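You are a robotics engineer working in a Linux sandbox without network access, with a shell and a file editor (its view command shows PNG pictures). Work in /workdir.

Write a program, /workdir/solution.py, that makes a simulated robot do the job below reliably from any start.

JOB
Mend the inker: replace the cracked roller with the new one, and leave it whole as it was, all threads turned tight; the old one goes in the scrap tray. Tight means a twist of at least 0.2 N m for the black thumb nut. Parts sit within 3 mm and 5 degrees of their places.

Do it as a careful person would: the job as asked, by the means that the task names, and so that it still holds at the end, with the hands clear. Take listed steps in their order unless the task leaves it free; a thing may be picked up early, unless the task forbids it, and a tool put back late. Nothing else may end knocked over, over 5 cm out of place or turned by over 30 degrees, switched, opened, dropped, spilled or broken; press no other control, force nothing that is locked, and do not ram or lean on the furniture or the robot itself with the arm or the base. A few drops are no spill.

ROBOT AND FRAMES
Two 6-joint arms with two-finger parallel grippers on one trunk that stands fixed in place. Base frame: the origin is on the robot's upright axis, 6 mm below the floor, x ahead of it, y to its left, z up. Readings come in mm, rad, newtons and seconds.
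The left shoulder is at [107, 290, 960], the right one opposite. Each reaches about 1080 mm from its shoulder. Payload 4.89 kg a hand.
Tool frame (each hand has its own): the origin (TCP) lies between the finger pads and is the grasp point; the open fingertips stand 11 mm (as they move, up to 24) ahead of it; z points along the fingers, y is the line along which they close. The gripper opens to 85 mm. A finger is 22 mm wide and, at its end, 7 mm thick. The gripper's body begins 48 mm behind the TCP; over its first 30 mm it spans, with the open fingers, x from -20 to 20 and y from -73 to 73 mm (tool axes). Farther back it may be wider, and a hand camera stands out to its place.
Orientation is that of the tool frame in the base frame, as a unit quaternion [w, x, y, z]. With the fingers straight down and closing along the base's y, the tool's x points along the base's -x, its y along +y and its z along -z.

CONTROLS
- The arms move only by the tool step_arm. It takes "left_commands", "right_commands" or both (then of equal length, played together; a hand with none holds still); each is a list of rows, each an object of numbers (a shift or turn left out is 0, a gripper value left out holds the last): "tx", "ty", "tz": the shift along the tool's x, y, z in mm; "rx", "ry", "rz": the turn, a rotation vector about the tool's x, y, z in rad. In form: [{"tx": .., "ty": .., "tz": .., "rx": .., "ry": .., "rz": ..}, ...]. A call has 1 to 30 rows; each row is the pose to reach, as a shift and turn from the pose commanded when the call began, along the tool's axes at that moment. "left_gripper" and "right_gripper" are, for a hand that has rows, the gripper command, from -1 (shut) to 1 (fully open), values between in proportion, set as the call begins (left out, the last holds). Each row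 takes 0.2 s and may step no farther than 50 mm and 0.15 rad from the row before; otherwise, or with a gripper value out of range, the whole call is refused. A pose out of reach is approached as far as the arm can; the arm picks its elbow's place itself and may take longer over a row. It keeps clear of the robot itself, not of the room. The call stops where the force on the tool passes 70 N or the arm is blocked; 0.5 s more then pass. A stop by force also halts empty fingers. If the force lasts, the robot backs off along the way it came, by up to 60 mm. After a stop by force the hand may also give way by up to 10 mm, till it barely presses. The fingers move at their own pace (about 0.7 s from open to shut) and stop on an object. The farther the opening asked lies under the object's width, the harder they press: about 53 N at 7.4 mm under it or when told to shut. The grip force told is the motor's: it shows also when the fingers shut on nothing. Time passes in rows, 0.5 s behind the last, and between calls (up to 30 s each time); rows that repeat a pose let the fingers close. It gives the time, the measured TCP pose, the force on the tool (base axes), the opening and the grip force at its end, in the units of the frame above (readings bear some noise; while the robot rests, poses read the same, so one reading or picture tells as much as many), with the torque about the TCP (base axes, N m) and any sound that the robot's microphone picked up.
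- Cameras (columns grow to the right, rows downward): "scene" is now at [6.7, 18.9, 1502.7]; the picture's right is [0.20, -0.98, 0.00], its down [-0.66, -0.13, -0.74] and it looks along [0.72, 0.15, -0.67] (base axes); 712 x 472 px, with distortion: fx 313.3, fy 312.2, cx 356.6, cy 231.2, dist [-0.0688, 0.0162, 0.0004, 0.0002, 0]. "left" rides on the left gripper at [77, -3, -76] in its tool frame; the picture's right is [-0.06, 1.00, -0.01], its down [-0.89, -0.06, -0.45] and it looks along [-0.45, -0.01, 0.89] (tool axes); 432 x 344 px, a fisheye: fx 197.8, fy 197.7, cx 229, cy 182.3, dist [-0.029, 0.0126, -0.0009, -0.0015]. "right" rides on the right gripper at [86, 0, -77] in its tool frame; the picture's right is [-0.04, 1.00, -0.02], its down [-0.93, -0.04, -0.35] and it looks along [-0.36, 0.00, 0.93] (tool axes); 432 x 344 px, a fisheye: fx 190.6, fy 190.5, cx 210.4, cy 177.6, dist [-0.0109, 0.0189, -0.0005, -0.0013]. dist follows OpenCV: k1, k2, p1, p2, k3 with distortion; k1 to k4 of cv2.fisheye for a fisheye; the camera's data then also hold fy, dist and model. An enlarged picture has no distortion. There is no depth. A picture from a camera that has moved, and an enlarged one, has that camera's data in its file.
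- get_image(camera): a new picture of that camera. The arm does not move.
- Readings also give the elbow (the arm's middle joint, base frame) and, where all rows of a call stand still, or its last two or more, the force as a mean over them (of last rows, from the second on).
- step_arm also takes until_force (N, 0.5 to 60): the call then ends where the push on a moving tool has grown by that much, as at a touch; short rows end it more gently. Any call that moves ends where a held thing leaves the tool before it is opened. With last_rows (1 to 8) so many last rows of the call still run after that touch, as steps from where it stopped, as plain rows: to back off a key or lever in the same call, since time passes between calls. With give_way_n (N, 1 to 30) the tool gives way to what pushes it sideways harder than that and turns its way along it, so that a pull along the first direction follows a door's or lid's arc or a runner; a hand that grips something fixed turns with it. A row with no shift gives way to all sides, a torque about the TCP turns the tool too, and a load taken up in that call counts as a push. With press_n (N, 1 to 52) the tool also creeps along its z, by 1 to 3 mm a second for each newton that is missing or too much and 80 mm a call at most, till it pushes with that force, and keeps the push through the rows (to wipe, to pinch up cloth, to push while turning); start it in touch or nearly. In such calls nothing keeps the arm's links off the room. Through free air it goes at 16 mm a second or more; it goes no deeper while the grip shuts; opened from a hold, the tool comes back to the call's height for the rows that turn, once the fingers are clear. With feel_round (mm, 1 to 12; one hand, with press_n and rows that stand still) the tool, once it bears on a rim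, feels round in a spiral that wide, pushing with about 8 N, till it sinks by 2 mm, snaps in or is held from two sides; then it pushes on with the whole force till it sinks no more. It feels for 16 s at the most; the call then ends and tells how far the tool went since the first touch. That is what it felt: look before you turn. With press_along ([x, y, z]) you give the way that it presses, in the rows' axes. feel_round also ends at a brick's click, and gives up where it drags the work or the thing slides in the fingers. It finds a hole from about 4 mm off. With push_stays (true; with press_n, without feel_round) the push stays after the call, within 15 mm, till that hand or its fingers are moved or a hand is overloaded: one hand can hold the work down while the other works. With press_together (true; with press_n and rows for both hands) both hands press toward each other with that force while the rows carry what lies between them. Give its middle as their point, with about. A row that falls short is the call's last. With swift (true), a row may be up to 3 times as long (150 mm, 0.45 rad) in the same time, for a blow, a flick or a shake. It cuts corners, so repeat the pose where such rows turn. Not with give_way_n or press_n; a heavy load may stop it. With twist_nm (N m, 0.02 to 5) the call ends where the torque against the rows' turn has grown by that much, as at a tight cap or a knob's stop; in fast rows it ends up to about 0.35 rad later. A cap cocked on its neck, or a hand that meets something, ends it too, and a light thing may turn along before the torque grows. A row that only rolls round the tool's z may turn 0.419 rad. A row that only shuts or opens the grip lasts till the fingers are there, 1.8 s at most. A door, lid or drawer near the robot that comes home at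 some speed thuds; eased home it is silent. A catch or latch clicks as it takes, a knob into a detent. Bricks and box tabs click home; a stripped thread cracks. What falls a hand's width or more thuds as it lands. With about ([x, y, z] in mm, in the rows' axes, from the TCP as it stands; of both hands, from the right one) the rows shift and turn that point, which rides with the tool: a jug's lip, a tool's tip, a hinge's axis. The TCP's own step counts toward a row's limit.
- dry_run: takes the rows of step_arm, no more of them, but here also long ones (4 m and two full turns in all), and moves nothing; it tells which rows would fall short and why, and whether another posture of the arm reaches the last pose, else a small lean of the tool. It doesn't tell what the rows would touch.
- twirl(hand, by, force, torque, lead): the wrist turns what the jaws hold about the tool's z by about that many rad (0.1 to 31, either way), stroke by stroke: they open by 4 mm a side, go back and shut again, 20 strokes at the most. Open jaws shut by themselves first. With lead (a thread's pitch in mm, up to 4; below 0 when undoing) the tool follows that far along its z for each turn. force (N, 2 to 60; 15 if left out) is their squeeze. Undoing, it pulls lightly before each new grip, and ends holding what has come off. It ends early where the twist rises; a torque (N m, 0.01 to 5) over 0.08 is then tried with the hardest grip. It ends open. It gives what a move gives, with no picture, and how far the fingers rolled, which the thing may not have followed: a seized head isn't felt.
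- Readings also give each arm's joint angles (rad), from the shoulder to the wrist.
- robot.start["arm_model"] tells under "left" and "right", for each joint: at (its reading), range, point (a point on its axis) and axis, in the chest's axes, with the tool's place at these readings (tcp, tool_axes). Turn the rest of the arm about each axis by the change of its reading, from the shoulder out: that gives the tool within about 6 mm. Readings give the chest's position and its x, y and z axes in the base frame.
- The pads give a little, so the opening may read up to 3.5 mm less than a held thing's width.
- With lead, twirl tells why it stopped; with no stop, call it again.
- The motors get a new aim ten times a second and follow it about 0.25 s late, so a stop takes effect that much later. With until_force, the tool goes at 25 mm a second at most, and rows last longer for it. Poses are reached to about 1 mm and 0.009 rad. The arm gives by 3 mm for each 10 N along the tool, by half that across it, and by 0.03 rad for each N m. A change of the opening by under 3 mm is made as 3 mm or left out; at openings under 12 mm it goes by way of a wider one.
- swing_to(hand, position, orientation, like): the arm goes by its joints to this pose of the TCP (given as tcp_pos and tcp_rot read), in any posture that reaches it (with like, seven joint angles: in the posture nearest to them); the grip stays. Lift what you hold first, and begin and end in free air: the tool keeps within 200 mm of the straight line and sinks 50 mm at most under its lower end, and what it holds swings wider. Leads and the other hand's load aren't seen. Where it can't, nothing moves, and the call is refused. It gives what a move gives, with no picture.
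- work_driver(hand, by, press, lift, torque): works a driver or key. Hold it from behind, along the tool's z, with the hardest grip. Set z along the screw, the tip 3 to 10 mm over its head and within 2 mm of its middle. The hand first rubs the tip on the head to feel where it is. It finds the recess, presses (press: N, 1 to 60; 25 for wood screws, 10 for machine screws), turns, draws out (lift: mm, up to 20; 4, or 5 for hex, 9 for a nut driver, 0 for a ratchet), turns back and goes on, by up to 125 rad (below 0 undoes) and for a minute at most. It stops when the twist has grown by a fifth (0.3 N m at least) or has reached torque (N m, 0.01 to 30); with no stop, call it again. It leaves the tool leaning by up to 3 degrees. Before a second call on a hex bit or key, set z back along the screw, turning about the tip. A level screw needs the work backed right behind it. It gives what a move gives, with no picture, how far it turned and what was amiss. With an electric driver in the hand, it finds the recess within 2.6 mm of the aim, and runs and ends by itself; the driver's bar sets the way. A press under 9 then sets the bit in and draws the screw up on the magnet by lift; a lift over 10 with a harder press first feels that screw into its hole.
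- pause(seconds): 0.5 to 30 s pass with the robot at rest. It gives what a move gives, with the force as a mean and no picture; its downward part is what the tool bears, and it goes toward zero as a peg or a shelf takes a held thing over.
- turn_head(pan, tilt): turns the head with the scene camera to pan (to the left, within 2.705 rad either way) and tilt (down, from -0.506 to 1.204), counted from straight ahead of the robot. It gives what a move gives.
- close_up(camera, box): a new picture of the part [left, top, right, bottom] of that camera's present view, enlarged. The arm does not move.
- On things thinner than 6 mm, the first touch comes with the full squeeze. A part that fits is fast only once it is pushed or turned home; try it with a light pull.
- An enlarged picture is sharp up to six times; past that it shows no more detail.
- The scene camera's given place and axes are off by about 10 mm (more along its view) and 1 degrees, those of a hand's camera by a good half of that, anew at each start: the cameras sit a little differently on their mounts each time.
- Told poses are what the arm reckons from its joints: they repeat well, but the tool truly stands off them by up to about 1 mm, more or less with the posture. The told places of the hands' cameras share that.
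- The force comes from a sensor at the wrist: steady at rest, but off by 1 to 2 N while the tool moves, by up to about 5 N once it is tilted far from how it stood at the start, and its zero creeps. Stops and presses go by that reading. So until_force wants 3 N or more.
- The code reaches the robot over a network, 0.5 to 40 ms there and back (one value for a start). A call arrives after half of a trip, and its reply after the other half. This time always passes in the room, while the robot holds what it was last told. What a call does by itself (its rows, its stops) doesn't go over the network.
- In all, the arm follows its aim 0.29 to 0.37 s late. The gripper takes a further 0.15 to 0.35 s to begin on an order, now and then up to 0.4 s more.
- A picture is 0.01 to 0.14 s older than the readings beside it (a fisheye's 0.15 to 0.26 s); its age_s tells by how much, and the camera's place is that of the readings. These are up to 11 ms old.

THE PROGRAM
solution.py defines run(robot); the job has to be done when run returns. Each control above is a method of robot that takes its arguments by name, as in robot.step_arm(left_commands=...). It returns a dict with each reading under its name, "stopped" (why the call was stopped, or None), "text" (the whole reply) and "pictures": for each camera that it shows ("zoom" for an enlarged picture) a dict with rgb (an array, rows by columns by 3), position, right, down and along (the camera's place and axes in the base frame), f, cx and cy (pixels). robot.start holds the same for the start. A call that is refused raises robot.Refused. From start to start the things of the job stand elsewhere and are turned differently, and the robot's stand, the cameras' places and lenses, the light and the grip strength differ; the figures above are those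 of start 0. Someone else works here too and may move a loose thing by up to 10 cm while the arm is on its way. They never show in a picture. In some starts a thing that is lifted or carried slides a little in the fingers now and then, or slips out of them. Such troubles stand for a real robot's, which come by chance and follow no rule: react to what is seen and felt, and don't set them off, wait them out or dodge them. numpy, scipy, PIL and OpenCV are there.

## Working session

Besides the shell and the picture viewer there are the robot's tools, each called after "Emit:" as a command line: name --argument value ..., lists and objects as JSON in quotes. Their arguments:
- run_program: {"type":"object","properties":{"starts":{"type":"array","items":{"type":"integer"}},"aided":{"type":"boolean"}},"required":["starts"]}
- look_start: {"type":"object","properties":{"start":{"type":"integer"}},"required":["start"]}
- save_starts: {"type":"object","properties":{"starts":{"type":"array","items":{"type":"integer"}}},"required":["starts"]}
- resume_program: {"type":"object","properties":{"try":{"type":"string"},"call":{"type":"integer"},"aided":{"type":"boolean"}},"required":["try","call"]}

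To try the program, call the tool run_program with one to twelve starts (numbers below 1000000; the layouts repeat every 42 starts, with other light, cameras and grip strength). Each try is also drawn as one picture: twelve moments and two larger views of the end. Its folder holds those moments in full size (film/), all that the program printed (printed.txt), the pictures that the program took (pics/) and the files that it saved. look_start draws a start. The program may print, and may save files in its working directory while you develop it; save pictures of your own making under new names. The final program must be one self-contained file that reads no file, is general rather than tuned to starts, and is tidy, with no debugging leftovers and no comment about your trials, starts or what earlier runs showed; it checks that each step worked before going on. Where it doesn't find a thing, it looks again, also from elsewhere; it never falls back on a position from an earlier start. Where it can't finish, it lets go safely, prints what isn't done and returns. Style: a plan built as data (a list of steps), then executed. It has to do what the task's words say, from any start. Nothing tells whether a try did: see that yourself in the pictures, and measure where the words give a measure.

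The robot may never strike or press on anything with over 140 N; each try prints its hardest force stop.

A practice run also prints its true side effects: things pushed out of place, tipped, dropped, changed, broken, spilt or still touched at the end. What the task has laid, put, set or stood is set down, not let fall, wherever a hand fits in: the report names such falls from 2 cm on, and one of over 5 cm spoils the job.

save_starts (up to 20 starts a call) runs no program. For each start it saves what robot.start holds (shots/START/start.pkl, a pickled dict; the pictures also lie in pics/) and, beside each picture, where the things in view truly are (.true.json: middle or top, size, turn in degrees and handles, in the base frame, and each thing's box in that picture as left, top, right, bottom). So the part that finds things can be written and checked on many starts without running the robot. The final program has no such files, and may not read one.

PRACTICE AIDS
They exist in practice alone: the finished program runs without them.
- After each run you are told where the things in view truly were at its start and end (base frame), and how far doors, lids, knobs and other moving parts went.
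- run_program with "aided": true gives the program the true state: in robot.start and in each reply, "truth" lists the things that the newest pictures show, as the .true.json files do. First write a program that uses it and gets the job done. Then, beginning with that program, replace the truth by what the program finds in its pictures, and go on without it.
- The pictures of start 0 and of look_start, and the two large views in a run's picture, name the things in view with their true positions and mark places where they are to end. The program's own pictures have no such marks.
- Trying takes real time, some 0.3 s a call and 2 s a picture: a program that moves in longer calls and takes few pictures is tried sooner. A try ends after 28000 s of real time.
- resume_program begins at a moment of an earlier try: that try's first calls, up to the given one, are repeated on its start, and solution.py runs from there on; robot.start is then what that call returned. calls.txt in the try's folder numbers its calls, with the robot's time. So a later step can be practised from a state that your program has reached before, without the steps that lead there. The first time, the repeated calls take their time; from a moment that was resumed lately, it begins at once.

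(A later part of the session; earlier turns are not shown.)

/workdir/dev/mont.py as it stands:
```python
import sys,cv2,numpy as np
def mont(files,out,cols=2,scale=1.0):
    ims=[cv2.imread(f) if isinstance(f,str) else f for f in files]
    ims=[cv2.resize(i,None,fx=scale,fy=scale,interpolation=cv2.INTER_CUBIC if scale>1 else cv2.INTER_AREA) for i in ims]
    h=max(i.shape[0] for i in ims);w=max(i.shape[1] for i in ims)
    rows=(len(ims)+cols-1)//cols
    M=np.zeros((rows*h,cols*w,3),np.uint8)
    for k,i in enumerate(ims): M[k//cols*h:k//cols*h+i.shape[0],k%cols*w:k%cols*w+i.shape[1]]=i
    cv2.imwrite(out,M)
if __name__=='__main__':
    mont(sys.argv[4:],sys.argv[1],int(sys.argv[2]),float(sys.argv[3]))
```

```bash
cd /workdir && cat src/70*.py
```

```text
# ---------------------------------------------------------------- choosing hand and grasp

# How a part goes from where it is to a spot: the tool's pose is the part's pose @ spin @ grasp.
Choice = namedtuple("Choice", "cost spot spin")
TAKER_GAPE = 52.0  # how wide a hand opens to take the bridge from the other


def sweep(bench, arm, nut, grasp, pose):
    """The longest stroke round a nut on its stud: its cost, its first spin and its angle, anticlockwise."""
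    tools = [pose @ spin @ grasp for spin in nut.spins]
    things, count = bench.things(nut), len(tools)
    costs = np.array([bench.crowding(arm, tool, nut.gape, things) + IMPOSSIBLE * (arm.posture(raised(tool, 20))[0] < 2)
                      for tool in tools])
    runs = [(costs.take(range(first, first + steps + 1), mode="wrap").max() + 0.7 * count / steps, first, steps)
            for first in range(count) for steps in range(6, count)]
    cost, first, steps = min(runs)
    return cost + 2 * (grasp[2, 2] > -0.999), nut.spins[first], 2 * np.pi * steps / count


def choose_spin(bench, arm, part, grasp, spots, limit=IMPOSSIBLE, roll=0.0):
    """The best of these spots for the part in this grasp, and how the hand is turned round the part there."""
    best, things = Choice(limit, None, None), bench.things(part)
    for spot in spots:
        if spot.cost >= best.cost or arm.posture(placed(DOWN, spot.pose[:3, 3]))[0] < -250:
            continue
        if isinstance(part, Nut) and spot.holder is bench.frame:
            cost, spin, angle = sweep(bench, arm, part, grasp, spot.pose)
            return Choice(cost, spot, spin @ turn(z=angle / 2)) if cost < limit else best
        options = []
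        for spin in part.spins:
            tool = spot.pose @ spin @ grasp
            options.append((spot.cost + 5 * (1 + tool[2, 2]) + 0.08 * abs(arm.posture(tool)[1] - roll), spin))
        for cost, spin in sorted(options, key=lambda option: option[0]):
            if cost >= best.cost:
                break
            (over, near, tool), worst = part.approach(spot.pose @ spin @ grasp), 0.0
            for pose, opening in ((tool, part.gape), (tool, 2 * part.half), (near, part.gape),
                                  (raised(tool, spot.depth + 8), 2 * part.half), (over, part.gape)):
                if cost + worst < best.cost:
                    pose = arm.within_reach(over) if pose is over else pose
                    worst = max(worst, bench.crowding(arm, pose, opening, things))
            if cost + worst < best.cost:
                best = Choice(cost + worst, spot, spin)
    return best


def choose_grasp(bench, part, spots):
    """The hand, the grasp and the spin for taking the part so that it can go to one of these spots."""
    best, source = (IMPOSSIBLE, None, None, None), [part.spot._replace(pose=part.pose, cost=0.0)]
    for awkwardness, grasp in sorted(part.grasps(), key=lambda pair: pair[0]):
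        for arm in bench.arms.values():
            cost = awkwardness + (arm.side * bench.seats[part.name][1, 3] < -1)
            start = choose_spin(bench, arm, part, grasp, source, best[0] - cost) if cost < best[0] else None
            if start and start.spot:
                end = choose_spin(bench, arm, part, grasp, spots, best[0] - cost - start.cost)
                if end.spot:
                    best = cost + start.cost + end.cost, arm, grasp, start.spin
    debug("  choice", round(best[0], 2), best[1] and (best[1].name, motion(best[2] @ DOWN), np.degrees(rotvec(best[3]))))  #DBG
    return best


def choose_way(bench, part, place):
    """The grasp for taking the part to its place, or first aside if it is overturned or hard to reach."""
    ways = []
    for part.cramped in (False, True) if part.stray else (False,):
        choice = choose_grasp(bench, part, bench.spots(part, "aside" if part.lie or part.cramped else place))
        ways.append((choice[0] + (10 if part.lie else 4) * part.cramped, part.cramped, choice))
    _, part.cramped, choice = min(ways)
    return choice


def choose_drag(bench, part):
    """How shut fingertips, set on a wedged part, can draw it into the open: the cost, the hand and its two poses."""
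    things, outside = bench.things(part), apply(part.pose, part.hull_points())
    lifted = np.c_[outside[:, :2], np.maximum(outside[:, 2], outside[:, 2].min() + 5)]

    def freedom(way):
        passage = np.vstack([lifted + share * way for share in np.linspace(0.2, 1, 6)])
        free = min(bench.table.distance(passage)[0].min(), *[thing.distance(passage).min() for thing in things], 3)
        apart = min(bench.table.distance(lifted + way)[0].min(), bench.frame.distance(lifted + way).min(), 70)
        room = min(bench.room(part, part.pose[None, :3, 3] + way)[0], 40)
        return 20 * free + apart + 2 * room - 0.2 * np.linalg.norm(way)

    way = max((np.r_[xy, 0] for length in (35, 60, 100) for xy in circle(length, 24)), key=freedom)
    column = part.pose[:3, 3] + np.arange(40, 0, -0.5)[:, None] * UP
    top, options = column[np.argmax(part.distance(column) < 1)], []
    for arm, bearing, lean, roll in product(bench.arms.values(), np.arange(-3, 3.1, 0.5),
                                            (0, 0.3, 0.55, 0.8), (0, *both(1.57), 3.14)):
        tool = placed(bench.frame.pose, top) @ turn(z=bearing) @ turn(y=-lean) @ DOWN @ turn(z=roll)
        tips = apply(tool, hand_points(0)[0])
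        tool = shift(*top - tips[tips[:, 2] < tips[:, 2].min() + 0.5].mean(axis=0)) @ tool
        poses = [tool, tool @ shift(z=-40), shift(*way) @ tool]
        options.append((lean + sum(bench.crowding(arm, pose, 0, things) for pose in poses), arm, tool, poses[2]))
    best = min(options, key=lambda option: option[0])  #DBG
    debug("  drag", best[0], best[1].name, way, top, best[2][:3, 2])  #DBG
    return min(options, key=lambda option: option[0])


def choose_meeting(bench, giver, taker, bridge, hold):
    """Where two hands, slanting in from either side, pass the bridge: the cost, its pose and the taker's grasp."""
    best, spots, things = (IMPOSSIBLE, None, None), bench.free_spots(bridge), bench.things(bridge)
    given = inverse(hold)
    for cost, grasp in bridge.grasps(list(product((0, 30, -30, 45), (*both(28), *both(45))))):
        a, b = given[:3, 2], grasp[:3, 2]
        apart = abs((given @ shift(z=24) - grasp @ shift(z=24))[1, 3])
        if a @ b < -0.6 or apart < 48:
            continue
        cost = cost / 4 + 4 * max(0.0, -a @ b) + choose_spin(bench, taker, bridge, grasp, spots).cost
        for spot, height, yaw in product(spots[:4], (170, 270, 380), (0.0, 0.35, -0.35)):
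            if cost + height / 200 < best[0]:
                upright, _ = Rotation.align_vectors([-UP, [0, -giver.side, 0]], [unit(a + b), unit(a - b)])
                pose = placed(turn(z=yaw) @ turn(*upright.as_rotvec()), spot.pose[:3, 3] + height * UP)
                crowding = bench.crowding(giver, pose @ given, bridge.gape, things, apply(hold, bridge.hull_points()))
                crowding += bench.crowding(giver, pose @ given @ shift(z=-80), bridge.gape, things)
                crowding += sum(bench.crowding(taker, pose @ grasp @ shift(z=z), TAKER_GAPE, things) for z in (0, -80))
                total = cost + height / 200 + abs(yaw) + abs(pose[1, 3]) / 200 + crowding
                best = min(best, (total, pose, grasp), key=lambda option: option[0])
    debug("  meeting", best[0], best[1] is not None and (motion(best[1]), motion(best[2] @ DOWN)))  #DBG
    return best


# ---------------------------------------------------------------- the work

ATTEMPTS, TOO_CROWDED, LONGEST_THREAD = 8, 60.0, 70.0
FIRM_TWIST, LEAST_TWIST = 0.36, 0.26  # N m: what is aimed at, and what will do where the pads slip


class Fitter:
    """Moves the parts. While a hand carries one, hold is the part's pose in that hand."""

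    def __init__(self, bench):
        self.bench, self.arm, self.grasp, self.hold = bench, None, None, None

    def bring(self, name, place):
        """Move a part to a place. After a mishap, see how things stand and go on from there."""
        part, failed_puts = self.bench.parts[name], 0
        retakes = 3 if place == "tray" else 0  # what fell into the tray is laid down properly, if a hand gets at it
        for attempt in range(ATTEMPTS):
            try:
                if attempt:
                    self.recover(part)
                    if self.hold is None and self.bench.lies_in(part, place):
                        retakes -= 1
                        if retakes < 0 or attempt == ATTEMPTS - 1:
                            return
                if self.hold is not None and (part.lie or part.cramped or failed_puts >= 2):
                    self.regrip(part)
                while self.hold is None:
                    failed_puts = 0
                    self.take(part, place)
                    if part.lie or part.cramped:
                        self.regrip(part)
                failed_puts += 1
                self.put(part, place)
                return
            except Trouble as trouble:
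                print(f"Mishap: {trouble}.")
                debug("MISHAP", _CALLS[0], trouble)  #DBG
                debug_save(f"m{_CALLS[0]}", debug_state(self.bench))  #DBG
        raise Trouble(f"the {name} could not be moved")

    def recover(self, part):
        """Unless the hand still carries the part, draw it back and find the part again, with any that it has met."""
        arm = self.arm
        if arm:
            arm.rest()
            if self.hold is not None and part.fills(arm):
                return
            if self.hold is not None:
                below = at_height(arm.pose, self.bench.frame.pose[2, 3])
                part.pose, self.hold = placed(part.spot.pose, below[:3, 3]), None
            self.arm = None
            arm.grip(part.gape)
            back = arm.aim @ shift(z=-20)
            arm.travel(arm.within_reach(back), arm.within_reach(raised(back, 30)), pace=15)
        self.bench.find(part)
        self.bench.find_neighbours(part)

    def regrip(self, part):
        """Set the part aside, to take it anew. One that was turned is looked at from two sides."""
        lie = part.lie
        self.put(part, "aside")
        if lie and not part.lie:
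            self.bench.find(part)
            if part.lie:
                raise Trouble(f"the {part.name} is still overturned")

    def threaded(self, part, spot):
        return isinstance(part, Nut) and spot.holder is self.bench.frame

    def take(self, part, place):
        bench = self.bench
        cost, arm, grasp, spin = choose_way(bench, part, place)
        if part.stray and cost > TOO_CROWDED / 2 and self.drag(part, min(cost / 2, TOO_CROWDED)):
            raise Trouble(f"the {part.name} had to be drawn clear")
        if cost > TOO_CROWDED:
            raise Trouble(f"no hand has room to move the {part.name}")
        self.arm, self.grasp = arm, grasp
        bench.go(arm, arm.within_reach(part.approach(part.pose @ spin @ grasp)[0]), part.gape)
        if not bench.confirm(arm, part):
            raise Trouble(f"the {part.name} is not where it was")
        sag = 0.7 * (arm.pose - arm.aim)[:3, 3]
        _, near, tool = part.approach(shift(*-sag) @ part.pose @ spin @ grasp)
        if arm.feel(6, (near, 10), (between(near, tool, 0.8), 5), (tool, 2.5)):
            bench.blocked.append((tool, 25, 0.7) if part.stray else (tool, 6, 0.1))
            raise Trouble(f"the fingers met something on their way to the {part.name}")
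        if self.threaded(part, part.spot):
            self.unscrew(part)
        else:
            arm.grip(0)
        if not part.fills(arm):
            raise Trouble(f"the fingers missed the {part.name}")
        start = between(arm.aim, shift(*-sag) @ arm.pose, 0.7)
        free = raised(start, part.spot.depth + 6) if part.spot.holder else part.approach(start)[1]
        try:
            if arm.feel(25, (raised(start, 2), 2), (free, 10), (arm.within_reach(raised(free, 12)), 10)):
                raise Trouble(f"the {part.name} did not come up")
        except Trouble:
            arm.rest()
            if part.fills(arm):
                arm.feel(25, (start, 5))
            raise
        self.hold = inverse(grasp)

    def drag(self, part, limit):
        """Slide a part that can't be gripped where it lies; tells whether a hand had room for that."""
        cost, arm, start, end = choose_drag(self.bench, part)
        if cost < limit:
            self.arm = arm
            self.bench.go(arm, start @ shift(z=-40), 0)
            if arm.feel(5, (raised(start, 4), 8), (raised(start, -5), 1.2)) and gap(arm.pose, start)[0] < 6:
                arm.rise(-2.0)
                arm.feel(25, (at_height(end, arm.aim[2, 3]), 4))
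            arm.travel(arm.within_reach(raised(arm.aim @ shift(z=-20), 15)), pace=15)
            self.arm = None
        return cost < limit

    def hand_over(self, bridge):
        """The other hand takes the overturned bridge by its upper face."""
        bench, giver = self.bench, self.arm
        taker, = (arm for arm in bench.arms.values() if arm is not giver)
        righted = copy(bridge)
        righted.settle(bench.frame.pose)
        cost, pose, grasp = choose_meeting(bench, giver, taker, righted, self.hold)
        if cost > TOO_CROWDED:
            raise Trouble("the hands have no room to right the bridge")
        bench.go(giver, pose @ inverse(self.hold), None, bridge, self.hold)
        taker.travel(*bench.route(taker, pose @ grasp @ shift(z=-80), TAKER_GAPE)[1], opening=TAKER_GAPE)
        self.hold, _ = bench.sight(giver, bridge, self.hold, Spot(pose, None, 0.0), taker)
        tool = giver.pose @ self.hold @ grasp
        if not taker.feel(6, (tool @ shift(z=-45), 10), (tool, 10)):
            taker.grip(0)
        if righted.fills(taker):
            self.arm, self.hold = taker, inverse(grasp)
        leaver, gape = (giver, bridge.gape) if self.arm is taker else (taker, TAKER_GAPE)
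        if self.arm is taker:
            bridge.settle(righted.pose)
        leaver.grip(gape)
        leaver.travel(leaver.aim @ shift(z=-80), pace=15)
        if bridge.lie:
            raise Trouble("the other hand missed the bridge")

    def put(self, part, place):
        if isinstance(part, Bridge) and part.lie:
            self.hand_over(part)
        arm, bench = self.arm, self.bench
        spot, goal, tool = self.present(part, place)
        slack = spot.depth - 3 if self.threaded(part, spot) else 2.5 if spot.holder in (bench.frame, bench.rack) else 6
        if self.lower(part, tool, spot, slack) > slack:
            bench.blocked.append((tool, 6, 0.1))
            arm.feel(25, (at_height(arm.aim, tool[2, 3] + spot.depth + 12), 10))
            raise Trouble(f"the {part.name} does not go down")
        hold, self.hold = self.hold, None
        part.spot = spot
        part.settle(goal)
        if self.threaded(part, spot):
            self.screw_down(part, hold)
        over, near, _ = part.approach(arm.aim)
        arm.grip(part.gape)
        arm.travel(near, arm.within_reach(over), pace=15)
        self.arm, part.stray, part.cramped = None, False, False
        if not bench.confirm(arm, part) or spot.holder and not bench.lies_in(part, place):
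            raise Trouble(f"the {part.name} did not stay in its place")

    def present(self, part, place):
        """Carry the part over a spot in this place. Gives the spot, and the part's and the tool's pose there."""
        arm, bench = self.arm, self.bench
        for share in (0.97, 0.9, 0.8, 0.8):
            roll = arm.posture(arm.aim)[1]
            cost, spot, spin = choose_spin(bench, arm, part, inverse(self.hold), bench.spots(part, place), roll=roll)
            if cost > TOO_CROWDED:
                break
            clearance = 28 if self.threaded(part, spot) else 20
            hover = raised(spot.pose @ spin @ inverse(self.hold), spot.depth + clearance)
            bench.go(arm, arm.within_reach(hover), None, part, self.hold)
            before = self.hold
            self.hold, goal = bench.sight(arm, part, before, spot)
            if spot.holder is bench.tray and not bench.confirm_tray(arm, share):
                bench.go(arm, arm.within_reach(raised(hover, 220)), None, part, self.hold)
                bench.find_tray([bench.look(arm.name), bench.look("scene")])
            elif close(before, self.hold, 5, 0.06):
                return spot, goal, goal @ spin @ inverse(self.hold)
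        raise Trouble(f"the hand finds no room for the {part.name}")

    def lower(self, part, tool, spot, slack):
        """Go straight down toward this pose, letting the seat guide the part; tells how far above it the hand ends."""
        arm, seat = self.arm, tool[2, 3]
        arm.travel(raised(tool, spot.depth + 7), pace=10)
        if spot.holder is self.bench.frame:
            self.line_up(part, tool)
        for force in (6, 9, 13, 18) if spot.holder in (self.bench.frame, self.bench.rack) else (5,):
            stages = [(spot.depth - 5, 1.5)] if spot.holder is self.bench.frame else []
            legs = [(at_height(arm.aim, seat + z), pace) for z, pace in [*stages, (4, 10), (-7, 1.2)]
                    if seat + z < arm.aim[2, 3]]
            touched = arm.feel(force, *legs)
            debug("  lowered", touched, (arm.pose - tool)[:3, 3])  #DBG
            if not touched or arm.pose[2, 3] - seat < slack:
                break
        if not part.fills(arm):
            raise Trouble(f"the {part.name} left the hand")
        return arm.pose[2, 3] - seat

    def line_up(self, part, tool):
        """Sink a little at a time, till the readings put the part's ends right over their places."""
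        arm, ends = self.arm, apply(self.hold, part.hull_points())
        for _ in range(3):
            debug("  line up", np.abs(apply(arm.pose, ends) - apply(tool, ends))[:, :2].max())  #DBG
            if np.abs(apply(arm.pose, ends) - apply(tool, ends))[:, :2].max() < 0.5:
                break
            correction = inverse(arm.pose) @ at_height(tool, arm.pose[2, 3])
            arm.travel(raised(arm.aim @ nudge(0.6 * motion(correction)), -1.4))

    # The thumb nuts

    def angle_to(self, hold, pose):
        """How far the hand has to turn round a nut, within the wrist's range, to give it this pose's heading."""
        arm = self.arm
        angle = rotvec(inverse(arm.aim @ hold) @ pose)[2]
        roll = arm.posture(arm.aim)[1] - arm.posture(pose @ inverse(hold))[1]
        return angle + 2 * np.pi * np.round((roll - angle) / (2 * np.pi))

    def is_held_down(self):
        """Try the nut with a light pull."""
        arm = self.arm
        height = arm.pose[2, 3]
        arm.rise(3.0, rows=3)
        debug("  pull", arm.pose[2, 3] - height, arm.force)  #DBG
        return arm.pose[2, 3] - height < 1.2

    def unscrew(self, nut):
        arm, hold, turned = self.arm, inverse(self.grasp), 0.0
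        _, spin, stroke = sweep(self.bench, arm, nut, self.grasp, nut.pose)
        while turned < LONGEST_THREAD:
            arm.grip(0)
            if not nut.fills(arm):
                return
            angle, nut.tight = self.angle_to(hold, nut.pose @ spin @ turn(z=stroke)), False
            arm.screw(hold, angle, PITCH * angle / (2 * np.pi))
            if not self.is_held_down():
                nut.spot = nut.spot._replace(depth=nut.spot.depth - (arm.pose @ hold - nut.pose)[2, 3])
                return
            turned += angle
            nut.thread = max(nut.thread, turned)
            arm.rise(-3.0)
            arm.screw(hold, -stroke, opening=nut.gape - 6)
        raise Trouble(f"the {nut.name} does not come off")

    def screw_down(self, nut, carried):
        """Start the thread, spin the nut down as far as it is known to run free, and tighten it."""
        arm, hold, light = self.arm, inverse(self.grasp), self.arm.opening - 2.4

        def spin_on(hold, angle):
            arm.rise(-1.0)
            arm.screw(hold, -angle, -PITCH * angle / (2 * np.pi))
            return angle

        def reach_back(opening):
            angle = self.angle_to(hold, nut.pose @ spin @ turn(z=stroke))
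            arm.screw(hold, angle, (nut.pose - arm.aim @ hold)[2, 3] + 2, opening=nut.gape - 6)
            zero = arm.twist(hold)
            arm.grip(opening)
            if abs(arm.opening - light - 2.4) > 2.6:
                raise Trouble(f"the {nut.name} is not on its stud")
            return zero

        _, spin, _ = sweep(self.bench, arm, nut, inverse(carried), nut.pose)
        turned = spin_on(carried, -self.angle_to(carried, nut.pose @ spin))
        arm.grip(nut.gape - 6)
        arm.travel(placed(levelled(arm.aim @ carried), nut.pose[:3, 3] + 2 * UP) @ self.grasp)
        _, spin, stroke = sweep(self.bench, arm, nut, self.grasp, nut.pose)
        while turned < nut.thread - 2.5:
            reach_back(light)
            turned += spin_on(hold, min(stroke, nut.thread - 1.2 - turned))
        while turned < LONGEST_THREAD and not nut.tight:
            nut.tight = self.tighten(hold, stroke, reach_back(0))
            turned += stroke
        if not nut.tight:
            raise Trouble(f"the {nut.name} does not get tight")

    def tighten(self, hold, stroke, zero):
        """Turn on step by step, feeling the twist after each; tells whether the nut got tight."""
        twists = [0.0]
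        while stroke > 0.03:
            step = min(stroke, np.clip((FIRM_TWIST - max(twists)) / 2, 0.04, 0.17))
            self.arm.screw(hold, -step, -PITCH * step / (2 * np.pi), pace=0.09)
            stroke -= step
            twists.append(self.arm.twist(hold) - zero)
            if twists[-1] > FIRM_TWIST or sum(twist > LEAST_TWIST for twist in twists) >= 4:
                debug("  twist", len(twists), np.array(twists[-10:]))  #DBG
                return True
        return False

    def withdraw(self, name):
        """Set down what a hand may still carry, and take the hands clear."""
        part = self.bench.parts.get(name)
        for _ in range(2):
            with suppress(Trouble):
                if self.hold is not None:
                    self.put(part, "aside")
        with suppress(Trouble):
            if self.hold is not None:
                self.arm.feel(5, (at_height(self.arm.aim, self.bench.frame.pose[2, 3]), 10))
        with suppress(Trouble):
            if self.arm:
                self.arm.grip(part.gape)
                self.arm.travel(self.arm.within_reach(self.arm.aim @ shift(z=-40)), pace=15)
        with suppress(Trouble):
            if self.bench.table:
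                self.bench.park(*self.bench.arms.values())


# Each step takes a part to a place: aside (rack or table), the scrap tray or its seat in the inker.
PLAN = [
    ("left nut", "aside"),
    ("right nut", "aside"),
    ("bridge", "aside"),
    ("cream roller", "aside"),
    ("copper roller", "aside"),
    ("cracked roller", "tray"),
    ("new roller", "inker"),
    ("copper roller", "inker"),
    ("cream roller", "inker"),
    ("bridge", "inker"),
    ("left nut", "inker"),
    ("right nut", "inker"),
]


def run(robot):
    robot = Spy(robot)  #DBG
    bench = Bench(robot)
    fitter, steps = Fitter(bench), list(PLAN)
    try:
        bench.survey()
        while steps:
            debug_step(bench, *steps[0])  #DBG
            fitter.bring(*steps[0])
            steps.pop(0)
        print("The inker is mended.")
    except (Trouble, robot.Refused) as trouble:
        print(f"Stopped: {trouble}. Not done:", "; ".join(f"{name} to {place}" for name, place in steps))
    fitter.withdraw(steps[0][0] if steps else None)
```

```bash
cd /workdir && cat dev/lib.py dev/x_resume.py dev/build.sh dev/ed.py; cat dev/resume.json; ls runs/042_start235 | head -80; grep -n -E "examine|weigh|found|Mishap|Stopped|choice" runs/042_start235/printed.txt | cut -c1-190 | head -60
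```

```text
import glob,os,sys,pickle
for _f in sorted(glob.glob('/workdir/src/*.py')): exec(compile(open(_f).read(),_f,'exec'))
sys.path.insert(0,'/workdir/dev')
from mont import mont
np.set_printoptions(precision=2, suppress=True, linewidth=200)
def debug(*a): print(*a)
def debug_save(*a): pass
def debug_view(*a,**k): pass
def draw(view,things,others=(),z=2,gain=1.0):
    im=cv2.resize(np.ascontiguousarray(view.rgb[...,::-1]),None,fx=z,fy=z,interpolation=cv2.INTER_CUBIC)
    if gain!=1: im=(255*(im/255.)**(1/gain)).astype(np.uint8)
    for t,col in zip(things,[(0,255,255),(255,0,255),(0,255,0),(255,255,0)]*3):
        l,n=outline(view,t,[*things,*others],spacing=4)
        for p in view.project(apply(t.matrix,l)): cv2.circle(im,tuple(np.round(((p+.5)*z-.5)*16).astype(int)),12,col,-1,cv2.LINE_AA,4)
    return im
def vec(p): return np.r_[p[:3,3],np.degrees(rotvec(p))]
def load_state(path):
    s=open('/workdir/dev/dbg.py').read(); exec(s[s.index('def debug_restore'):s.index('_STEP = ')],globals())
    return debug_restore(None,pickle.load(open(path,'rb')))
def load_view(path):
    d=pickle.load(open(path,'rb')); T=d['told']
    v=View(dict(rgb=d['rgb'],position=T[:3,3],right=T[:3,0],down=T[:3,1],along=T[:3,2],f=d['focal'][0],fy=d['focal'][1],cx=d['centre'][0]+PIXEL_OFFSET,cy=d['centre'][1]+PIXEL_OFFSET,model=d['model'],dist=d['dist']),Placed(None,d['mount']))
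    v.d=d; v.number=0
    if d['tool'] is not None: v.fingers=[Placed(pads_body(d['opening']),d['tool']),Placed(knuckles_body(d['opening']),d['tool'])]
    return v


def run(robot):
    import json
    path, name, place, lost = json.load(open('/workdir/dev/resume.json'))
    robot = Spy(robot)
    b = debug_restore(robot, _pickle.load(open(path, 'rb')))
    f = Fitter(b)
    import glob
    for v in sorted(glob.glob(path.rsplit('/', 1)[0] + '/v0[01]*.pkl'))[:18]:
        d = _pickle.load(open(v, 'rb')); T = d['told']
        if d['model'] is None or v.endswith('v001.pkl') or (d['tool'] is not None and abs(abs(d['tool'][1, 3]) - 600) < 5): continue
        view = View(dict(rgb=d['rgb'], position=T[:3, 3], right=T[:3, 0], down=T[:3, 1], along=T[:3, 2], f=d['focal'][0], fy=d['focal'][1], cx=d['centre'][0] + PIXEL_OFFSET, cy=d['centre'][1] + PIXEL_OFFSET, model=d['model'], dist=d['dist']), b.mounts[d['camera']])
        b.lookouts.append((d['camera'], d['tool'], view))
    print([c for c, _, _ in b.lookouts])
    b.first_places = [Placed(p.body, p.pose, p.scale) for p in b.assembly(b.frame)]
    try:
        if lost:
            b.parts[name].pose = placed(b.parts[name].pose, np.array(lost, float)); f.arm = b.arms['left']; f.recover(b.parts[name])
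        f.bring(name, place)
    except Trouble as t:
        print('TROUBLE', t)
    f.withdraw(None)
#!/bin/bash
# dev/build.sh [final | extra files...]
cd /workdir
if [ "$1" = final ]; then cat src/*.py | grep -v '#DBG$' > solution.py; else cat src/*.py dev/dbg.py "$@" > solution.py; fi
python3 -m pyflakes solution.py 2>/dev/null; python3 -c "import ast;ast.parse(open('solution.py').read())"; wc -l solution.py
def sub(path, old, new, n=1):
    path=__import__('glob').glob(f'/workdir/src/{path}*')[0] if path[0].isdigit() else path
    s=open(path).read(); assert s.count(old)==n,(path,old,s.count(old)); open(path,'w').write(s.replace(old,new))
def cut(path, start, end, new):
    path=__import__('glob').glob(f'/workdir/src/{path}*')[0] if path[0].isdigit() else path
    s=open(path).read(); assert s.count(start)==1,(start,s.count(start)); a=s.index(start); b=s.index(end,a+1) if end else len(s); open(path,'w').write(s[:a]+new+s[b:])
["/workdir/runs/038_start235/s05.pkl","cracked roller","tray",[800,-21,740]]
c010.png
c011.png
c013.png
c017.png
c019.png
c039.png
c040.png
c042.png
c046.png
c049.png
c068.png
c069.png
c070.png
c073.png
c075.png
c094.png
c095.png
c096.png
c100.png
c101.png
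c118.png
c119.png
c121.png
c125.png
c126.png
c147.png
c148.png
c149.png
c152.png
c154.png
c170.png
c171.png
c173.png
c177.png
c178.png
calls.txt
film
film.png
log.txt
m129.pkl
m234.pkl
m27.pkl
m321.pkl
m404.pkl
m503.pkl
m587.pkl
m674.pkl
o001.jpg
o002.jpg
o006.jpg
o007.jpg
o008.jpg
o009.jpg
o012.jpg
o014.jpg
o015.jpg
o016.jpg
o018.jpg
o020.jpg
o021.jpg
o022.jpg
o023.jpg
o024.jpg
o025.jpg
o026.jpg
o027.jpg
o028.jpg
o029.jpg
o030.jpg
o031.jpg
o035.jpg
o036.jpg
o037.jpg
o038.jpg
o041.jpg
o043.jpg
o044.jpg
o045.jpg
o047.jpg
o048.jpg
2:Mishap: the fingers met something on their way to the cracked roller.
3:Mishap: the fingers met something on their way to the cracked roller.
4:Mishap: the cracked roller is not where it was.
5:Mishap: the cracked roller is not where it was.
6:Mishap: the cracked roller is not where it was.
7:Mishap: the cracked roller is not where it was.
8:Mishap: the cracked roller is not where it was.
9:Mishap: the cracked roller is not where it was.
```

```bash
cd /workdir && sed -n 1,260p src/40*.py
```

```text
# ---------------------------------------------------------------- seeing

class Placed:
    """A body at a pose; a fit may change the pose and the scale."""

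    def __init__(self, body, pose, scale=1.0):
        self.body, self.pose, self.scale = body, pose, scale

    @property
    def matrix(self):
        return self.pose @ np.diag([self.scale] * 3 + [1.0])

    def at(self, x=0.0, y=0.0, z=0.0):
        """The pose at a point of the body."""
        return self.pose @ shift(*self.scale * np.array([x, y, z]))

    def distance(self, points):
        return self.scale * self.body.distance(apply(np.linalg.inv(self.matrix), points))

    def adjust(self, change):
        self.pose, self.scale = self.pose @ nudge(change), self.scale * (1 + change[6])

    def barrier(self, tool):
        """What a hand at this pose has to keep out of."""
        return self


class Tray(Placed):
    """The scrap tray. Its walls are thin, so a hand is kept out of all that lies beyond them."""

    def __init__(self, pose, width, length):
        super().__init__(tray_body(width, length), pose)
        self.size = np.array([width, length])
        self.filled, self.padded = Placed(Body(self.body.corners), pose), Placed(tray_body(width, length, 80), pose)

    def is_under(self, pose):
        return bool(np.all(np.abs(inverse(self.pose) @ pose)[:2, 3] < self.size / 2))

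    def barrier(self, tool):
        return self.padded if self.is_under(tool) else self.filled


class View:
    """A picture with its camera. The mount corrects the place that the camera is said to have."""

    def __init__(self, picture, mount):
        self.rgb, self.mount = picture["rgb"], mount
        axes = np.column_stack([picture[k] for k in ("right", "down", "along")])
        self.told = shift(*picture["position"]) @ turn(*Rotation.from_matrix(axes).as_rotvec())
        self.focal = np.array([picture["f"], picture.get("fy", picture["f"])])
        self.centre = np.array([picture["cx"], picture["cy"]]) - PIXEL_OFFSET
        self.model, self.dist = picture.get("model"), picture.get("dist")
        self.size = np.array(self.rgb.shape[1::-1])
        self.tone = cv2.GaussianBlur(np.log(self.rgb.astype(np.float32) + 25), (0, 0), 0.7)

    @property
    def pose(self):
        return self.told @ self.mount.pose

    def project(self, points):
        local = apply(inverse(self.pose), points)
        off = np.maximum(np.linalg.norm(local[..., :2], axis=-1), 1e-9)
        if self.model == "fisheye":
            angle = np.arctan2(off, local[..., 2])
            radius = angle * np.polyval([*self.dist[::-1], 1], angle ** 2)
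        else:
            radius = np.minimum(off / np.maximum(local[..., 2], 1e-3), 20)
            if self.model == "radial":
                radius = radius * np.polyval([self.dist[1], self.dist[0], 1], radius ** 2)
        return self.centre + self.focal * local[..., :2] * (radius / off)[..., None]

    def inside(self, pixels, border=3):
        return np.all((pixels >= border) & (pixels <= self.size - 1 - border), axis=-1)


def sample(image, pixels, border=cv2.BORDER_REPLICATE):
    """The image at a two-dimensional array of pixel positions."""
    return cv2.remap(image, pixels.astype(np.float32), None, cv2.INTER_LINEAR, borderMode=border)


def outline(view, thing, others=(), spacing=4.0):
    """Points (in the thing's own frame) on its visible edges, and the edges' normals in the picture."""
    matrix, eye = thing.matrix, view.pose[:3, 3]
    pairs = thing.body.edges_from(apply(np.linalg.inv(matrix), eye))
    ends = thing.body.corners[pairs]
    lengths = np.linalg.norm(np.diff(view.project(apply(matrix, ends)), axis=1)[:, 0], axis=1).clip(1e-6, 1500)
    total = np.cumsum(lengths)
    marks = np.arange(spacing / 2, total[-1], spacing)
    edge = np.searchsorted(total, marks)
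    run = ends[edge, 1] - ends[edge, 0]
    share = (total[edge] - marks) / lengths[edge]
    local = ends[edge, 0] + share[:, None] * run
    world = apply(matrix, local)
    keep = np.flatnonzero(view.inside(view.project(world)))
    for other in [thing] + [o for o in others if o is not thing]:
        back = np.linalg.inv(other.matrix)
        keep = keep[~other.body.hides(apply(back, world[keep]), apply(back, eye))]
    tangent = unit(view.project(apply(matrix, local[keep] + 0.1 * unit(run[keep]))) - view.project(world[keep]))
    outline.source = pairs[edge[keep]], share[keep]  #DBG
    return local[keep], tangent[:, ::-1] * [1, -1]


def edge_peaks(view, pixels, normals, reach):
    """Offsets and strengths (0 to 1) of the picture's edges along each normal."""
    steps = np.arange(-reach - 2, reach + 3)
    line = pixels[:, None] + steps[:, None] * normals[:, None]
    along = (normals[:, ::-1] * [1, -1])[:, None]
    strips = [sample(view.tone, line + k * along) for k in (-2, -1, 0, 1, 2)]
    profile = np.mean(strips, axis=0)
    slope = np.linalg.norm(profile[:, 2:] - profile[:, :-2], axis=2) / 2
    askew = np.linalg.norm(strips[3] + strips[4] - strips[0] - strips[1], axis=2)[:, 2:-2] / 6
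    before, middle, after = slope[:, :-2], slope[:, 1:-1], slope[:, 2:]
    peak = (middle > before) & (middle >= after) & view.inside(line[:, 2:-2], 1)
    offsets = steps[2:-2] + peak * (after - before) / np.maximum(2 * (2 * middle - before - after), 1e-6)
    height = peak * np.maximum(middle - 1.5 * askew - 0.006, 0)
    return offsets, height ** 2 / (height ** 2 + 0.03 ** 2)


def evidence(view, thing, others):
    """Pixels and normals along the thing's visible outline, and how clearly the picture shows an edge at each."""
    local, normals = outline(view, thing, others)
    if len(local) < 8:
        return np.zeros((1, 2)), np.zeros((1, 2)), np.zeros(1)
    pixels = view.project(apply(thing.matrix, local))
    offsets, strength = edge_peaks(view, pixels, normals, 3)
    return pixels, normals, np.max(strength * np.exp(-0.5 * (offsets / 1.5) ** 2), axis=1)


def support(view, thing, others=()):
    """The share of the thing's visible outline that the picture confirms."""
    return float(evidence(view, thing, others)[2].mean())


def certainty(view, thing, others):
    """A stricter support: edges of all directions have to show, and those of other things prove nothing."""
    pixels, normals, shown = evidence(view, thing, others)
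    by_direction = np.linalg.solve(normals.T @ normals + np.eye(2), (shown * normals.T) @ normals)
    worst = np.linalg.eigvals(by_direction).real.min()
    explained = [view.project(apply(other.matrix, outline(view, other, others, 3.0)[0])) for other in others]
    own = KDTree(np.vstack([[-99, -99], *explained])).query(pixels)[0] > 3
    return float(min((shown.mean() + worst) / 2, shown[own].sum() / (own.sum() + 2)))


def plausibility(view, thing, others):
    """The certainty, lessened where other things would hide much of this one."""
    shown, whole = (len(outline(view, thing, hiding)[0]) for hiding in (others, ()))
    return certainty(view, thing, others) * min(1.0, shown / (0.75 * whole + 1))


def fit(sights, freedom, widths=(8, 4, 2, 1.2)):
    """Move things till their outlines lie on the pictures' edges.

    sights: (view, things to match, things that hide them); freedom: thing -> its seven spreads
    (shift, turn, scale, in its own frame); widths: the search widths in pixels, coarse to fine.
    """
    free = [(thing, i, s) for thing, spreads in freedom.items() for i, s in enumerate(spreads) if s]
    moved = np.zeros(len(free))
    for width in widths:
        slopes, offsets, strengths = [], [], []
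        for view, things, others in sights:
            for thing in things:
                local, normals = outline(view, thing, [*things, *others])
                if not len(local):
                    continue
                pixels = view.project(apply(thing.matrix, local))
                slope = np.zeros((len(local), len(free)))
                for column, (mover, i, spread) in enumerate(free):
                    if mover is thing or mover is view.mount:
                        state = mover.pose, mover.scale
                        mover.adjust(1e-3 * spread * np.eye(7)[i])
                        drift = view.project(apply(thing.matrix, local)) - pixels
                        slope[:, column] = 1e3 * np.sum(drift * normals, axis=1)
                        mover.pose, mover.scale = state
                offset, strength = edge_peaks(view, pixels, normals, int(2.5 * width) + 1)
                slopes.append(slope)
                offsets.append(offset)
                strengths.append(strength)
        if not slopes:
            return
        slope, offset, strength = np.vstack(slopes), np.vstack(offsets), np.vstack(strengths)
        step = np.zeros(len(free))
        for blur in np.geomspace(width, 0.55 * width, 8):
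            pull = strength * np.exp(-0.5 * ((offset - (slope @ step)[:, None]) / blur) ** 2)
            total = pull.sum(axis=1) + 1e-9
            weight = total / (total + 0.3) / (8 * blur ** 2)
            target = np.sum(pull * offset, axis=1) / total
            step = np.linalg.solve(slope.T @ (weight[:, None] * slope) + np.eye(len(free)),
                                   slope.T @ (weight * target) - moved)
        moved += step
        for (mover, i, spread), amount in zip(free, step):
            mover.adjust(amount * spread * np.eye(7)[i])


def edge_maps(view, slack):
    """For eight directions: how near each pixel lies to an edge that runs that way."""
    gx, gy = (cv2.Sobel(view.tone, -1, *order, scale=1 / 8) for order in ((1, 0), (0, 1)))
    xx, yy, xy = (cv2.GaussianBlur((a * b).sum(axis=2), (0, 0), 0.8) for a, b in ((gx, gx), (gy, gy), (gx, gy)))
    energy = np.hypot(xx - yy, 2 * xy)
    strength, angle = energy / (energy + 0.03 ** 2), 0.5 * np.arctan2(2 * xy, xx - yy)
    disc = cv2.getStructuringElement(cv2.MORPH_ELLIPSE, (2 * int(slack / 2) + 1,) * 2)
    maps = [strength * np.cos(angle - np.float32(i * np.pi / 8)) ** 12 for i in range(8)]
    return np.stack([cv2.GaussianBlur(cv2.dilate(m, disc), (0, 0), max(0.5, slack / 3)) for m in maps])


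def grid(spans, step):
    """Offsets that fill a box with these half sides."""
    return block(*[np.arange(-int(s / step), int(s / step) + 1) * step for s in spans])


def search(view, thing, poses, offsets, step, others=(), keep=4):
    """The likeliest of these poses, each tried at all offsets, by the edges of one picture."""
    distance = np.linalg.norm(poses[0][:3, 3] - view.pose[:3, 3])
    maps = edge_maps(view, step * view.focal[0] / distance)
    found = []
    for pose in poses:
        guess = Placed(thing.body, pose, thing.scale)
        local, normals = outline(view, guess, others, 3.0)
        if len(local) < 8:
            continue
        some = slice(None, None, len(local) // 160 + 1)
        direction = np.round(np.arctan2(normals[some, 1], normals[some, 0]) * 8 / np.pi).astype(int) % 8
        pixels = view.project(apply(guess.matrix, local[some]) + offsets[:, None])
        column, row = np.moveaxis(np.round(pixels).clip(0, view.size - 1).astype(int), -1, 0)
        scores = np.mean(maps[direction, row, column] * view.inside(pixels, 0), axis=1)
        for _ in range(min(keep, 3)):
            best = np.argmax(scores)
            found.append((scores[best], shift(*offsets[best]) @ pose))
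            scores[np.linalg.norm(offsets - offsets[best], axis=1) < 2.5 * step] = -1
    return [pose for _, pose in sorted(found, key=lambda f: -f[0])[:keep]]


def best_fit(view, thing, poses, spreads, others=(), widths=(6, 3, 1.5), judge=support):
    """Fit the thing from each of these poses and leave it at the best; gives its score."""
    results, scale = [], thing.scale
    for pose in poses:
        thing.pose, thing.scale = pose, scale
        fit([(view, [thing], others)], {thing: spreads}, widths)
        results.append((judge(view, thing, others), thing.pose, thing.scale))
    score, thing.pose, thing.scale = max(results, key=lambda r: r[0], default=(0.0, thing.pose, scale))
    return score


def covered(view, things, grow=0):
    """The pixels that these things cover."""
    mask = np.zeros(view.rgb.shape[:2], np.uint8)
    for thing in things:
        for corners in thing.body.solids:
            pixels = view.project(apply(thing.matrix, corners)).clip(-3000, 3000)
            cv2.fillConvexPoly(mask, cv2.convexHull(pixels.round().astype(np.int32)), 1)
    return cv2.dilate(mask, np.ones((2 * grow + 1,) * 2, np.uint8)) > 0


def spot_inker(view, height):
    """The likeness and the likeliest pose of the inker on a table of about this height, by its pattern of colours."""
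    green, ys = (62, 88, 66), (-50, -25, 0, 25, 50)
    patches = [(green, [(-44 + 0.147 * z, y, z) for y in (-92, -78, 78, 92) for z in (25, 55, 85, 115, 145)]),
               (green, block((-48,), (-112, -50, 0, 50, 112), (11,))),
               ((25, 25, 25), block(both(4), (-94, -86, 86, 94), (186,))),
```

```bash
cd /workdir && grep -n -E "examine|weigh|found|MISHAP|confirm|choice" runs/042_start235/log.txt | cut -c1-170 | head -50; ls runs/042_start235/v*.pkl | head -40 | tr '\n' ' '; sed -n 1,153p src/20*.py | grep -v '^$' | sed -n 55,135p
```

```text
8:  examine False [810.71 -16.8  911.24] 0.37 [810.57 -15.9  916.09] [-3.27 -0.43 12.71]
12:   weigh 0.0 0.19 30 0.0 [809.36 -15.86 915.46] [-0.01  0.04  1.  ]
13:   weigh 0.0 0.24 16 6.0 [801.32 -16.02 818.44] [-0.  0.  1.]
14:   weigh 0.0 0.49 43 1.9 [811.86 -12.36 818.46] [-0.  0.  1.]
15:  found cracked roller 0.49 [811.86 -12.36 818.46] [-0.05 -0.   13.12] 0.0 101.03808795700382 truth [808.0, -17.0, 850.0] yaw 16.0 tilt 44
30:  choice 2.49 ('left', array([-0.  ,  0.  , 10.74, -0.  , -0.  , -1.57]), array([  0., -40.,   0.]))
31:  choice 6.53 ('left', array([-0.  ,  0.  , 10.74, -0.  , -0.  , -1.57]), array([  0., -40.,   0.]))
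35:  confirm cracked roller 0.41 [-0.58  0.74 -0.43  0.05  0.    0.26] [811.13 -11.77 818.03] truth [808.0, -17.0, 850.0] yaw 16.0 tilt 44
37:MISHAP 27 the fingers met something on their way to the cracked roller
44:  examine False [810.71 -16.8  911.24] 0.39 [809.47 -11.27 933.22] [ 0.37  0.04 13.47]
48:   weigh 0.0 0.19 26 0.1 [809.11  -9.22 932.87] [-0.01  0.04  1.  ]
49:   weigh 0.0 0.41 35 4.0 [808.48 -11.06 816.63] [ 0. -0.  1.]
50:   weigh 0.0 0.37 20 6.0 [817.43 -11.53 817.07] [-0.  0.  1.]
51:  examine True [810.71 -16.8  911.24] 0.28 [776.38  -7.27 984.61] [51.75 44.01 76.63]
54:   weigh 0.0 0.19 19 0.0 [773.65  -7.14 984.32] [ 0.9  -0.1   0.43]
55:   weigh 0.0 0.14 13 10.3 [774.1   -9.03 772.  ] [ 0. -0.  1.]
56:   weigh 0.0 0.05 12 9.8 [770.01  -6.99 774.76] [-0.  0.  1.]
68:  examine False [1120.42  103.63  743.67] 0.12 [1179.98  127.62  765.9 ] [-0.95 -0.09 12.39]
69:  examine True [1120.42  103.63  743.67] 0.16 [1167.46   54.75  796.03] [-30.64   7.18 -22.22]
79:  examine False [649.62   1.44 743.67] 0.3 [597.4  -31.75 770.61] [ 1.8   0.19 12.83]
83:   weigh 0.0 0.09 24 0.9 [593.88 -32.4  761.96] [ 0.   -0.01  1.  ]
84:   weigh 0.0 0.1 24 0.9 [593.06 -28.84 761.57] [ 0. -0.  1.]
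85:   weigh 0.0 0.06 0 2.4 [582.87 -43.73 764.76] [-0.  0.  1.]
86:  examine True [649.62   1.44 743.67] 0.29 [597.92 -32.22 771.86] [ 3.9  -0.35 12.17]
89:   weigh 0.0 0.09 25 1.1 [593.12 -29.41 761.94] [-0.01 -0.01  1.  ]
90:   weigh 0.0 0.09 24 0.9 [593.66 -31.75 761.62] [ 0. -0.  1.]
91:   weigh 0.0 0.07 0 1.9 [581.75 -39.04 764.18] [-0.  0.  1.]
103:  examine False [1104.24  440.07  743.67] 0.13 [1161.51  473.12  766.32] [-1.28 -0.13 12.39]
104:  examine True [1104.24  440.07  743.67] 0.21 [1066.92  487.6   796.32] [28.29 10.97 43.38]
116:  examine False [669.18 -37.6  743.67] 0.2 [611.42 -94.35 769.74] [ 1.84  0.2  12.95]
117:  examine True [669.18 -37.6  743.67] 0.27 [605.57 -17.25 817.81] [68.51 41.57 54.01]
121:   weigh 0.0 0.14 20 1.6 [605.38 -16.49 817.64] [ 0.87 -0.44  0.23]
122:   weigh 0.0 0.11 19 1.3 [590.99 -26.71 761.09] [ 0. -0.  1.]
123:   weigh 0.0 0.07 0 3.0 [616.46 -24.12 759.46] [-0.  0.  1.]
129:  examine False [811.13 -11.77 743.67] 0.46 [810.3  -15.5  825.59] [ 7.65  0.87 13.68]
133:   weigh 0.0 0.39 77 4.8 [809.89 -10.98 812.65] [-0.   -0.01  1.  ]
134:   weigh 0.0 0.42 79 4.7 [811.22 -16.52 812.71] [-0.  0.  1.]
135:   weigh 0.0 0.4 78 4.2 [810.03 -11.55 812.79] [-0.  0.  1.]
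136:   weigh 0.0 0.4 75 4.1 [809.86 -11.2  812.94] [-0.  0.  1.]
137:  examine True [811.13 -11.77 743.67] 0.28 [780.47  48.93 824.96] [-66.63 -39.12  49.32]
143:  examine False [636.97 -59.49 743.67] 0.17 [604.64 -86.25 772.68] [ 1.04  0.13 13.24]
144:  examine True [636.97 -59.49 743.67] 0.32 [ 620.02 -113.54  806.99] [-41.7  -10.4   25.52]
148:   weigh 0.0 0.12 6 0.0 [ 620.3  -114.29  807.6 ] [-0.3   0.59  0.75]
149:   weigh 0.0 0.07 4 0.8 [ 609.67 -119.7   761.59] [-0.  0.  1.]
150:   weigh 0.0 0.02 0 0.5 [ 630.24 -107.01  761.81] [ 0. -0.  1.]
156:  examine False [711.19 144.89 743.67] 0.07 [749.24 186.1  765.25] [ 0.53  0.14 17.81]
157:  examine True [711.19 144.89 743.67] 0.24 [753.48 167.79 804.25] [ 39.37 -24.27 -54.94]
161:   weigh 0.0 0.08 0 0.0 [755.03 168.   802.82] [-0.58 -0.33  0.74]
162:   weigh 0.0 0.06 0 0.7 [755.11 175.46 762.98] [-0.  0.  1.]
163:   weigh 0.0 0.01 0 0.7 [760.44 163.43 762.96] [-0. -0.  1.]
runs/042_start235/v001.pkl runs/042_start235/v002.pkl runs/042_start235/v003.pkl runs/042_start235/v004.pkl runs/042_start235/v005.pkl runs/042_start235/v006.pkl runs/042_start235/v007.pkl runs/042_start235/v008.pkl runs/042_start235/v009.pkl runs/042_start235/v010.pkl runs/042_start235/v011.pkl runs/042_start235/v012.pkl runs/042_start235/v013.pkl runs/042_start235/v014.pkl runs/042_start235/v015.pkl runs/042_start235/v016.pkl runs/042_start235/v017.pkl runs/042_start235/v018.pkl runs/042_start235/v019.pkl runs/042_start235/v020.pkl runs/042_start235/v021.pkl runs/042_start235/v022.pkl runs/042_start235/v023.pkl runs/042_start235/v024.pkl runs/042_start235/v025.pkl runs/042_start235/v026.pkl runs/042_start235/v027.pkl runs/042_start235/v028.pkl runs/042_start235/v029.pkl runs/042_start235/v030.pkl runs/042_start235/v031.pkl runs/042_start235/v032.pkl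 runs/042_start235/v033.pkl runs/042_start235/v034.pkl runs/042_start235/v035.pkl runs/042_start235/v036.pkl runs/042_start235/v037.pkl runs/042_start235/v038.pkl runs/042_start235/v039.pkl runs/042_start235/v040.pkl def frame_body():
    solids = [block(both(55), both(125.2), (0, 12)), prism(circle(18), both(63.5)) + [0, 0, 35]]
    for end in (1, -1):
        solids.append(prism([(-44.7, 12), (44.7, 12), (-22.1, FRAME_TOP), (22.1, FRAME_TOP)], (end * 79.9, end * 100)))
        cheek = np.array([(44.7, 12), (8.55, 12), (8.55, FRAME_TOP - 5), (11.6, FRAME_TOP), (22.1, FRAME_TOP)])
        solids += [prism(cheek * [face, 1], (end * 68.2, end * 79.9)) for face in (1, -1)]
        stud = np.vstack([post(3, (FRAME_TOP, STUD_TOP - 3), 20), post(2, (STUD_TOP,), 20)])
        solids.append(stud + [0, end * STUD_Y, 0])
    return Body(*solids)
def roller_body(radius):
    bearing = np.vstack([prism(circle(BEARING, 24), (68.5, 76)), prism(circle(BEARING - 2, 24), (77.8,))])
    return Body(prism(circle(radius), both(63.5)), prism(circle(4, 16), both(69)), bearing, bearing * [1, -1, 1])
def bridge_body():
    solids = [block(both(BRIDGE_WIDTH / 2), both(100), both(BRIDGE_HALF))]
    for end in (1, -1):
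        solids.append(block(both(7), (end * 70, end * 78), (-BRIDGE_FOOT, -BRIDGE_HALF)))
        solids.append(post(4, (BRIDGE_HALF - 1, BRIDGE_HALF + 0.01), 20) + [0, end * STUD_Y, 0])
    return Body(*solids)
def nut_body():
    return Body(post(13.3, (-3.1, NUT_HALF)), post(7.6, (-NUT_HALF, -3.1), 24), post(3.3, both(NUT_HALF + 0.01), 20))
def rack_body():
    solids = [block(both(155), both(81), (0, 8))]
    stops = [-152] + [seat + side for seat in RACK_SEATS for side in both(13)] + [152]
    for end in (1, -1):
        rail, ledge = (end * 68.2, end * 81), RACK_SEAT_Z - BEARING
        solids += [block(both(155), (end * 81, end * 85), (0, RACK_TOP)), block(both(152), rail, (8, ledge))]
        solids += [block(stops[i:i + 2], rail, (ledge, RACK_TOP)) for i in range(0, 10, 2)]
    return Body(*solids)
def tray_body(width, length, padding=0.0):
    x, y = width / 2 + padding, length / 2 + padding
    walls = [block((s * x, s * (width / 2 - 3)), both(y), (0, TRAY_RIM)) for s in (1, -1)]
    walls += [block(both(x), (s * y, s * (length / 2 - 3)), (0, TRAY_RIM)) for s in (1, -1)]
    return Body(block(both(x), both(y), (0, TRAY_FLOOR)), *walls)
def fingertip(opening):
    """How far the fingertips stand ahead of the TCP."""
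    return np.sqrt(57.15 ** 2 - (opening / 2 - 5.8) ** 2) - 32.85
def pads_body(opening):
    """The finger pads as the hand's camera sees them."""
    half, tip = opening / 2, fingertip(opening) - 3.2
    return Body(*[block(both(10.9), (s * (half + a), s * (half + b)), (tip - 34.1, tip))
                  for s in (1, -1) for a, b in ((0, 1.53), (1.53, 6.6))])
def knuckles_body(opening):
    """The rest of the gripper, as far as it can hide things from the hand's camera."""
    half, tip = opening / 2, fingertip(opening)
    solids = [block(both(20), both(40), (-72, -48))]
    for s in (1, -1):
        solids.append(block(both(8), (s * (half + 6.6), s * (half + 15)), (tip - 45, tip - 10)))
        solids.append(np.vstack([block(both(16), (s * (half + 4), s * (half + 34)), (tip - 39,)),
                                 block(both(20), (s * 5, s * 68), (-70,))]))
    return Body(*solids)
@lru_cache
def hand_points(opening):
    """Points on the fingertips, and points on the rest of the hand with its camera."""
    half, tip = opening / 2, fingertip(opening)
    tips = block((-11, 0, 11), (*both(half), *both(half + 7)), (tip, tip - 8, tip - 16))
    rest = [block(both(8), both(half + 14), (tip - 15, tip - 28)), block(both(18), both(half + 30), (tip - 42,)),
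            block(both(20), (0, *both(35), *both(62 + half / 4)), (-48, -70)), post(38, (-90, -115), 12),
            block((-56,), (-18, 0, 18), (-78, -98, -118)), block((63, 84, 101), (-18, 0, 18), (-80, -104)),
            block((75, 90), (-18, 0, 18), (-69,)), block((48,), both(8), (-98,))]
    return tips, np.vstack(rest)
```

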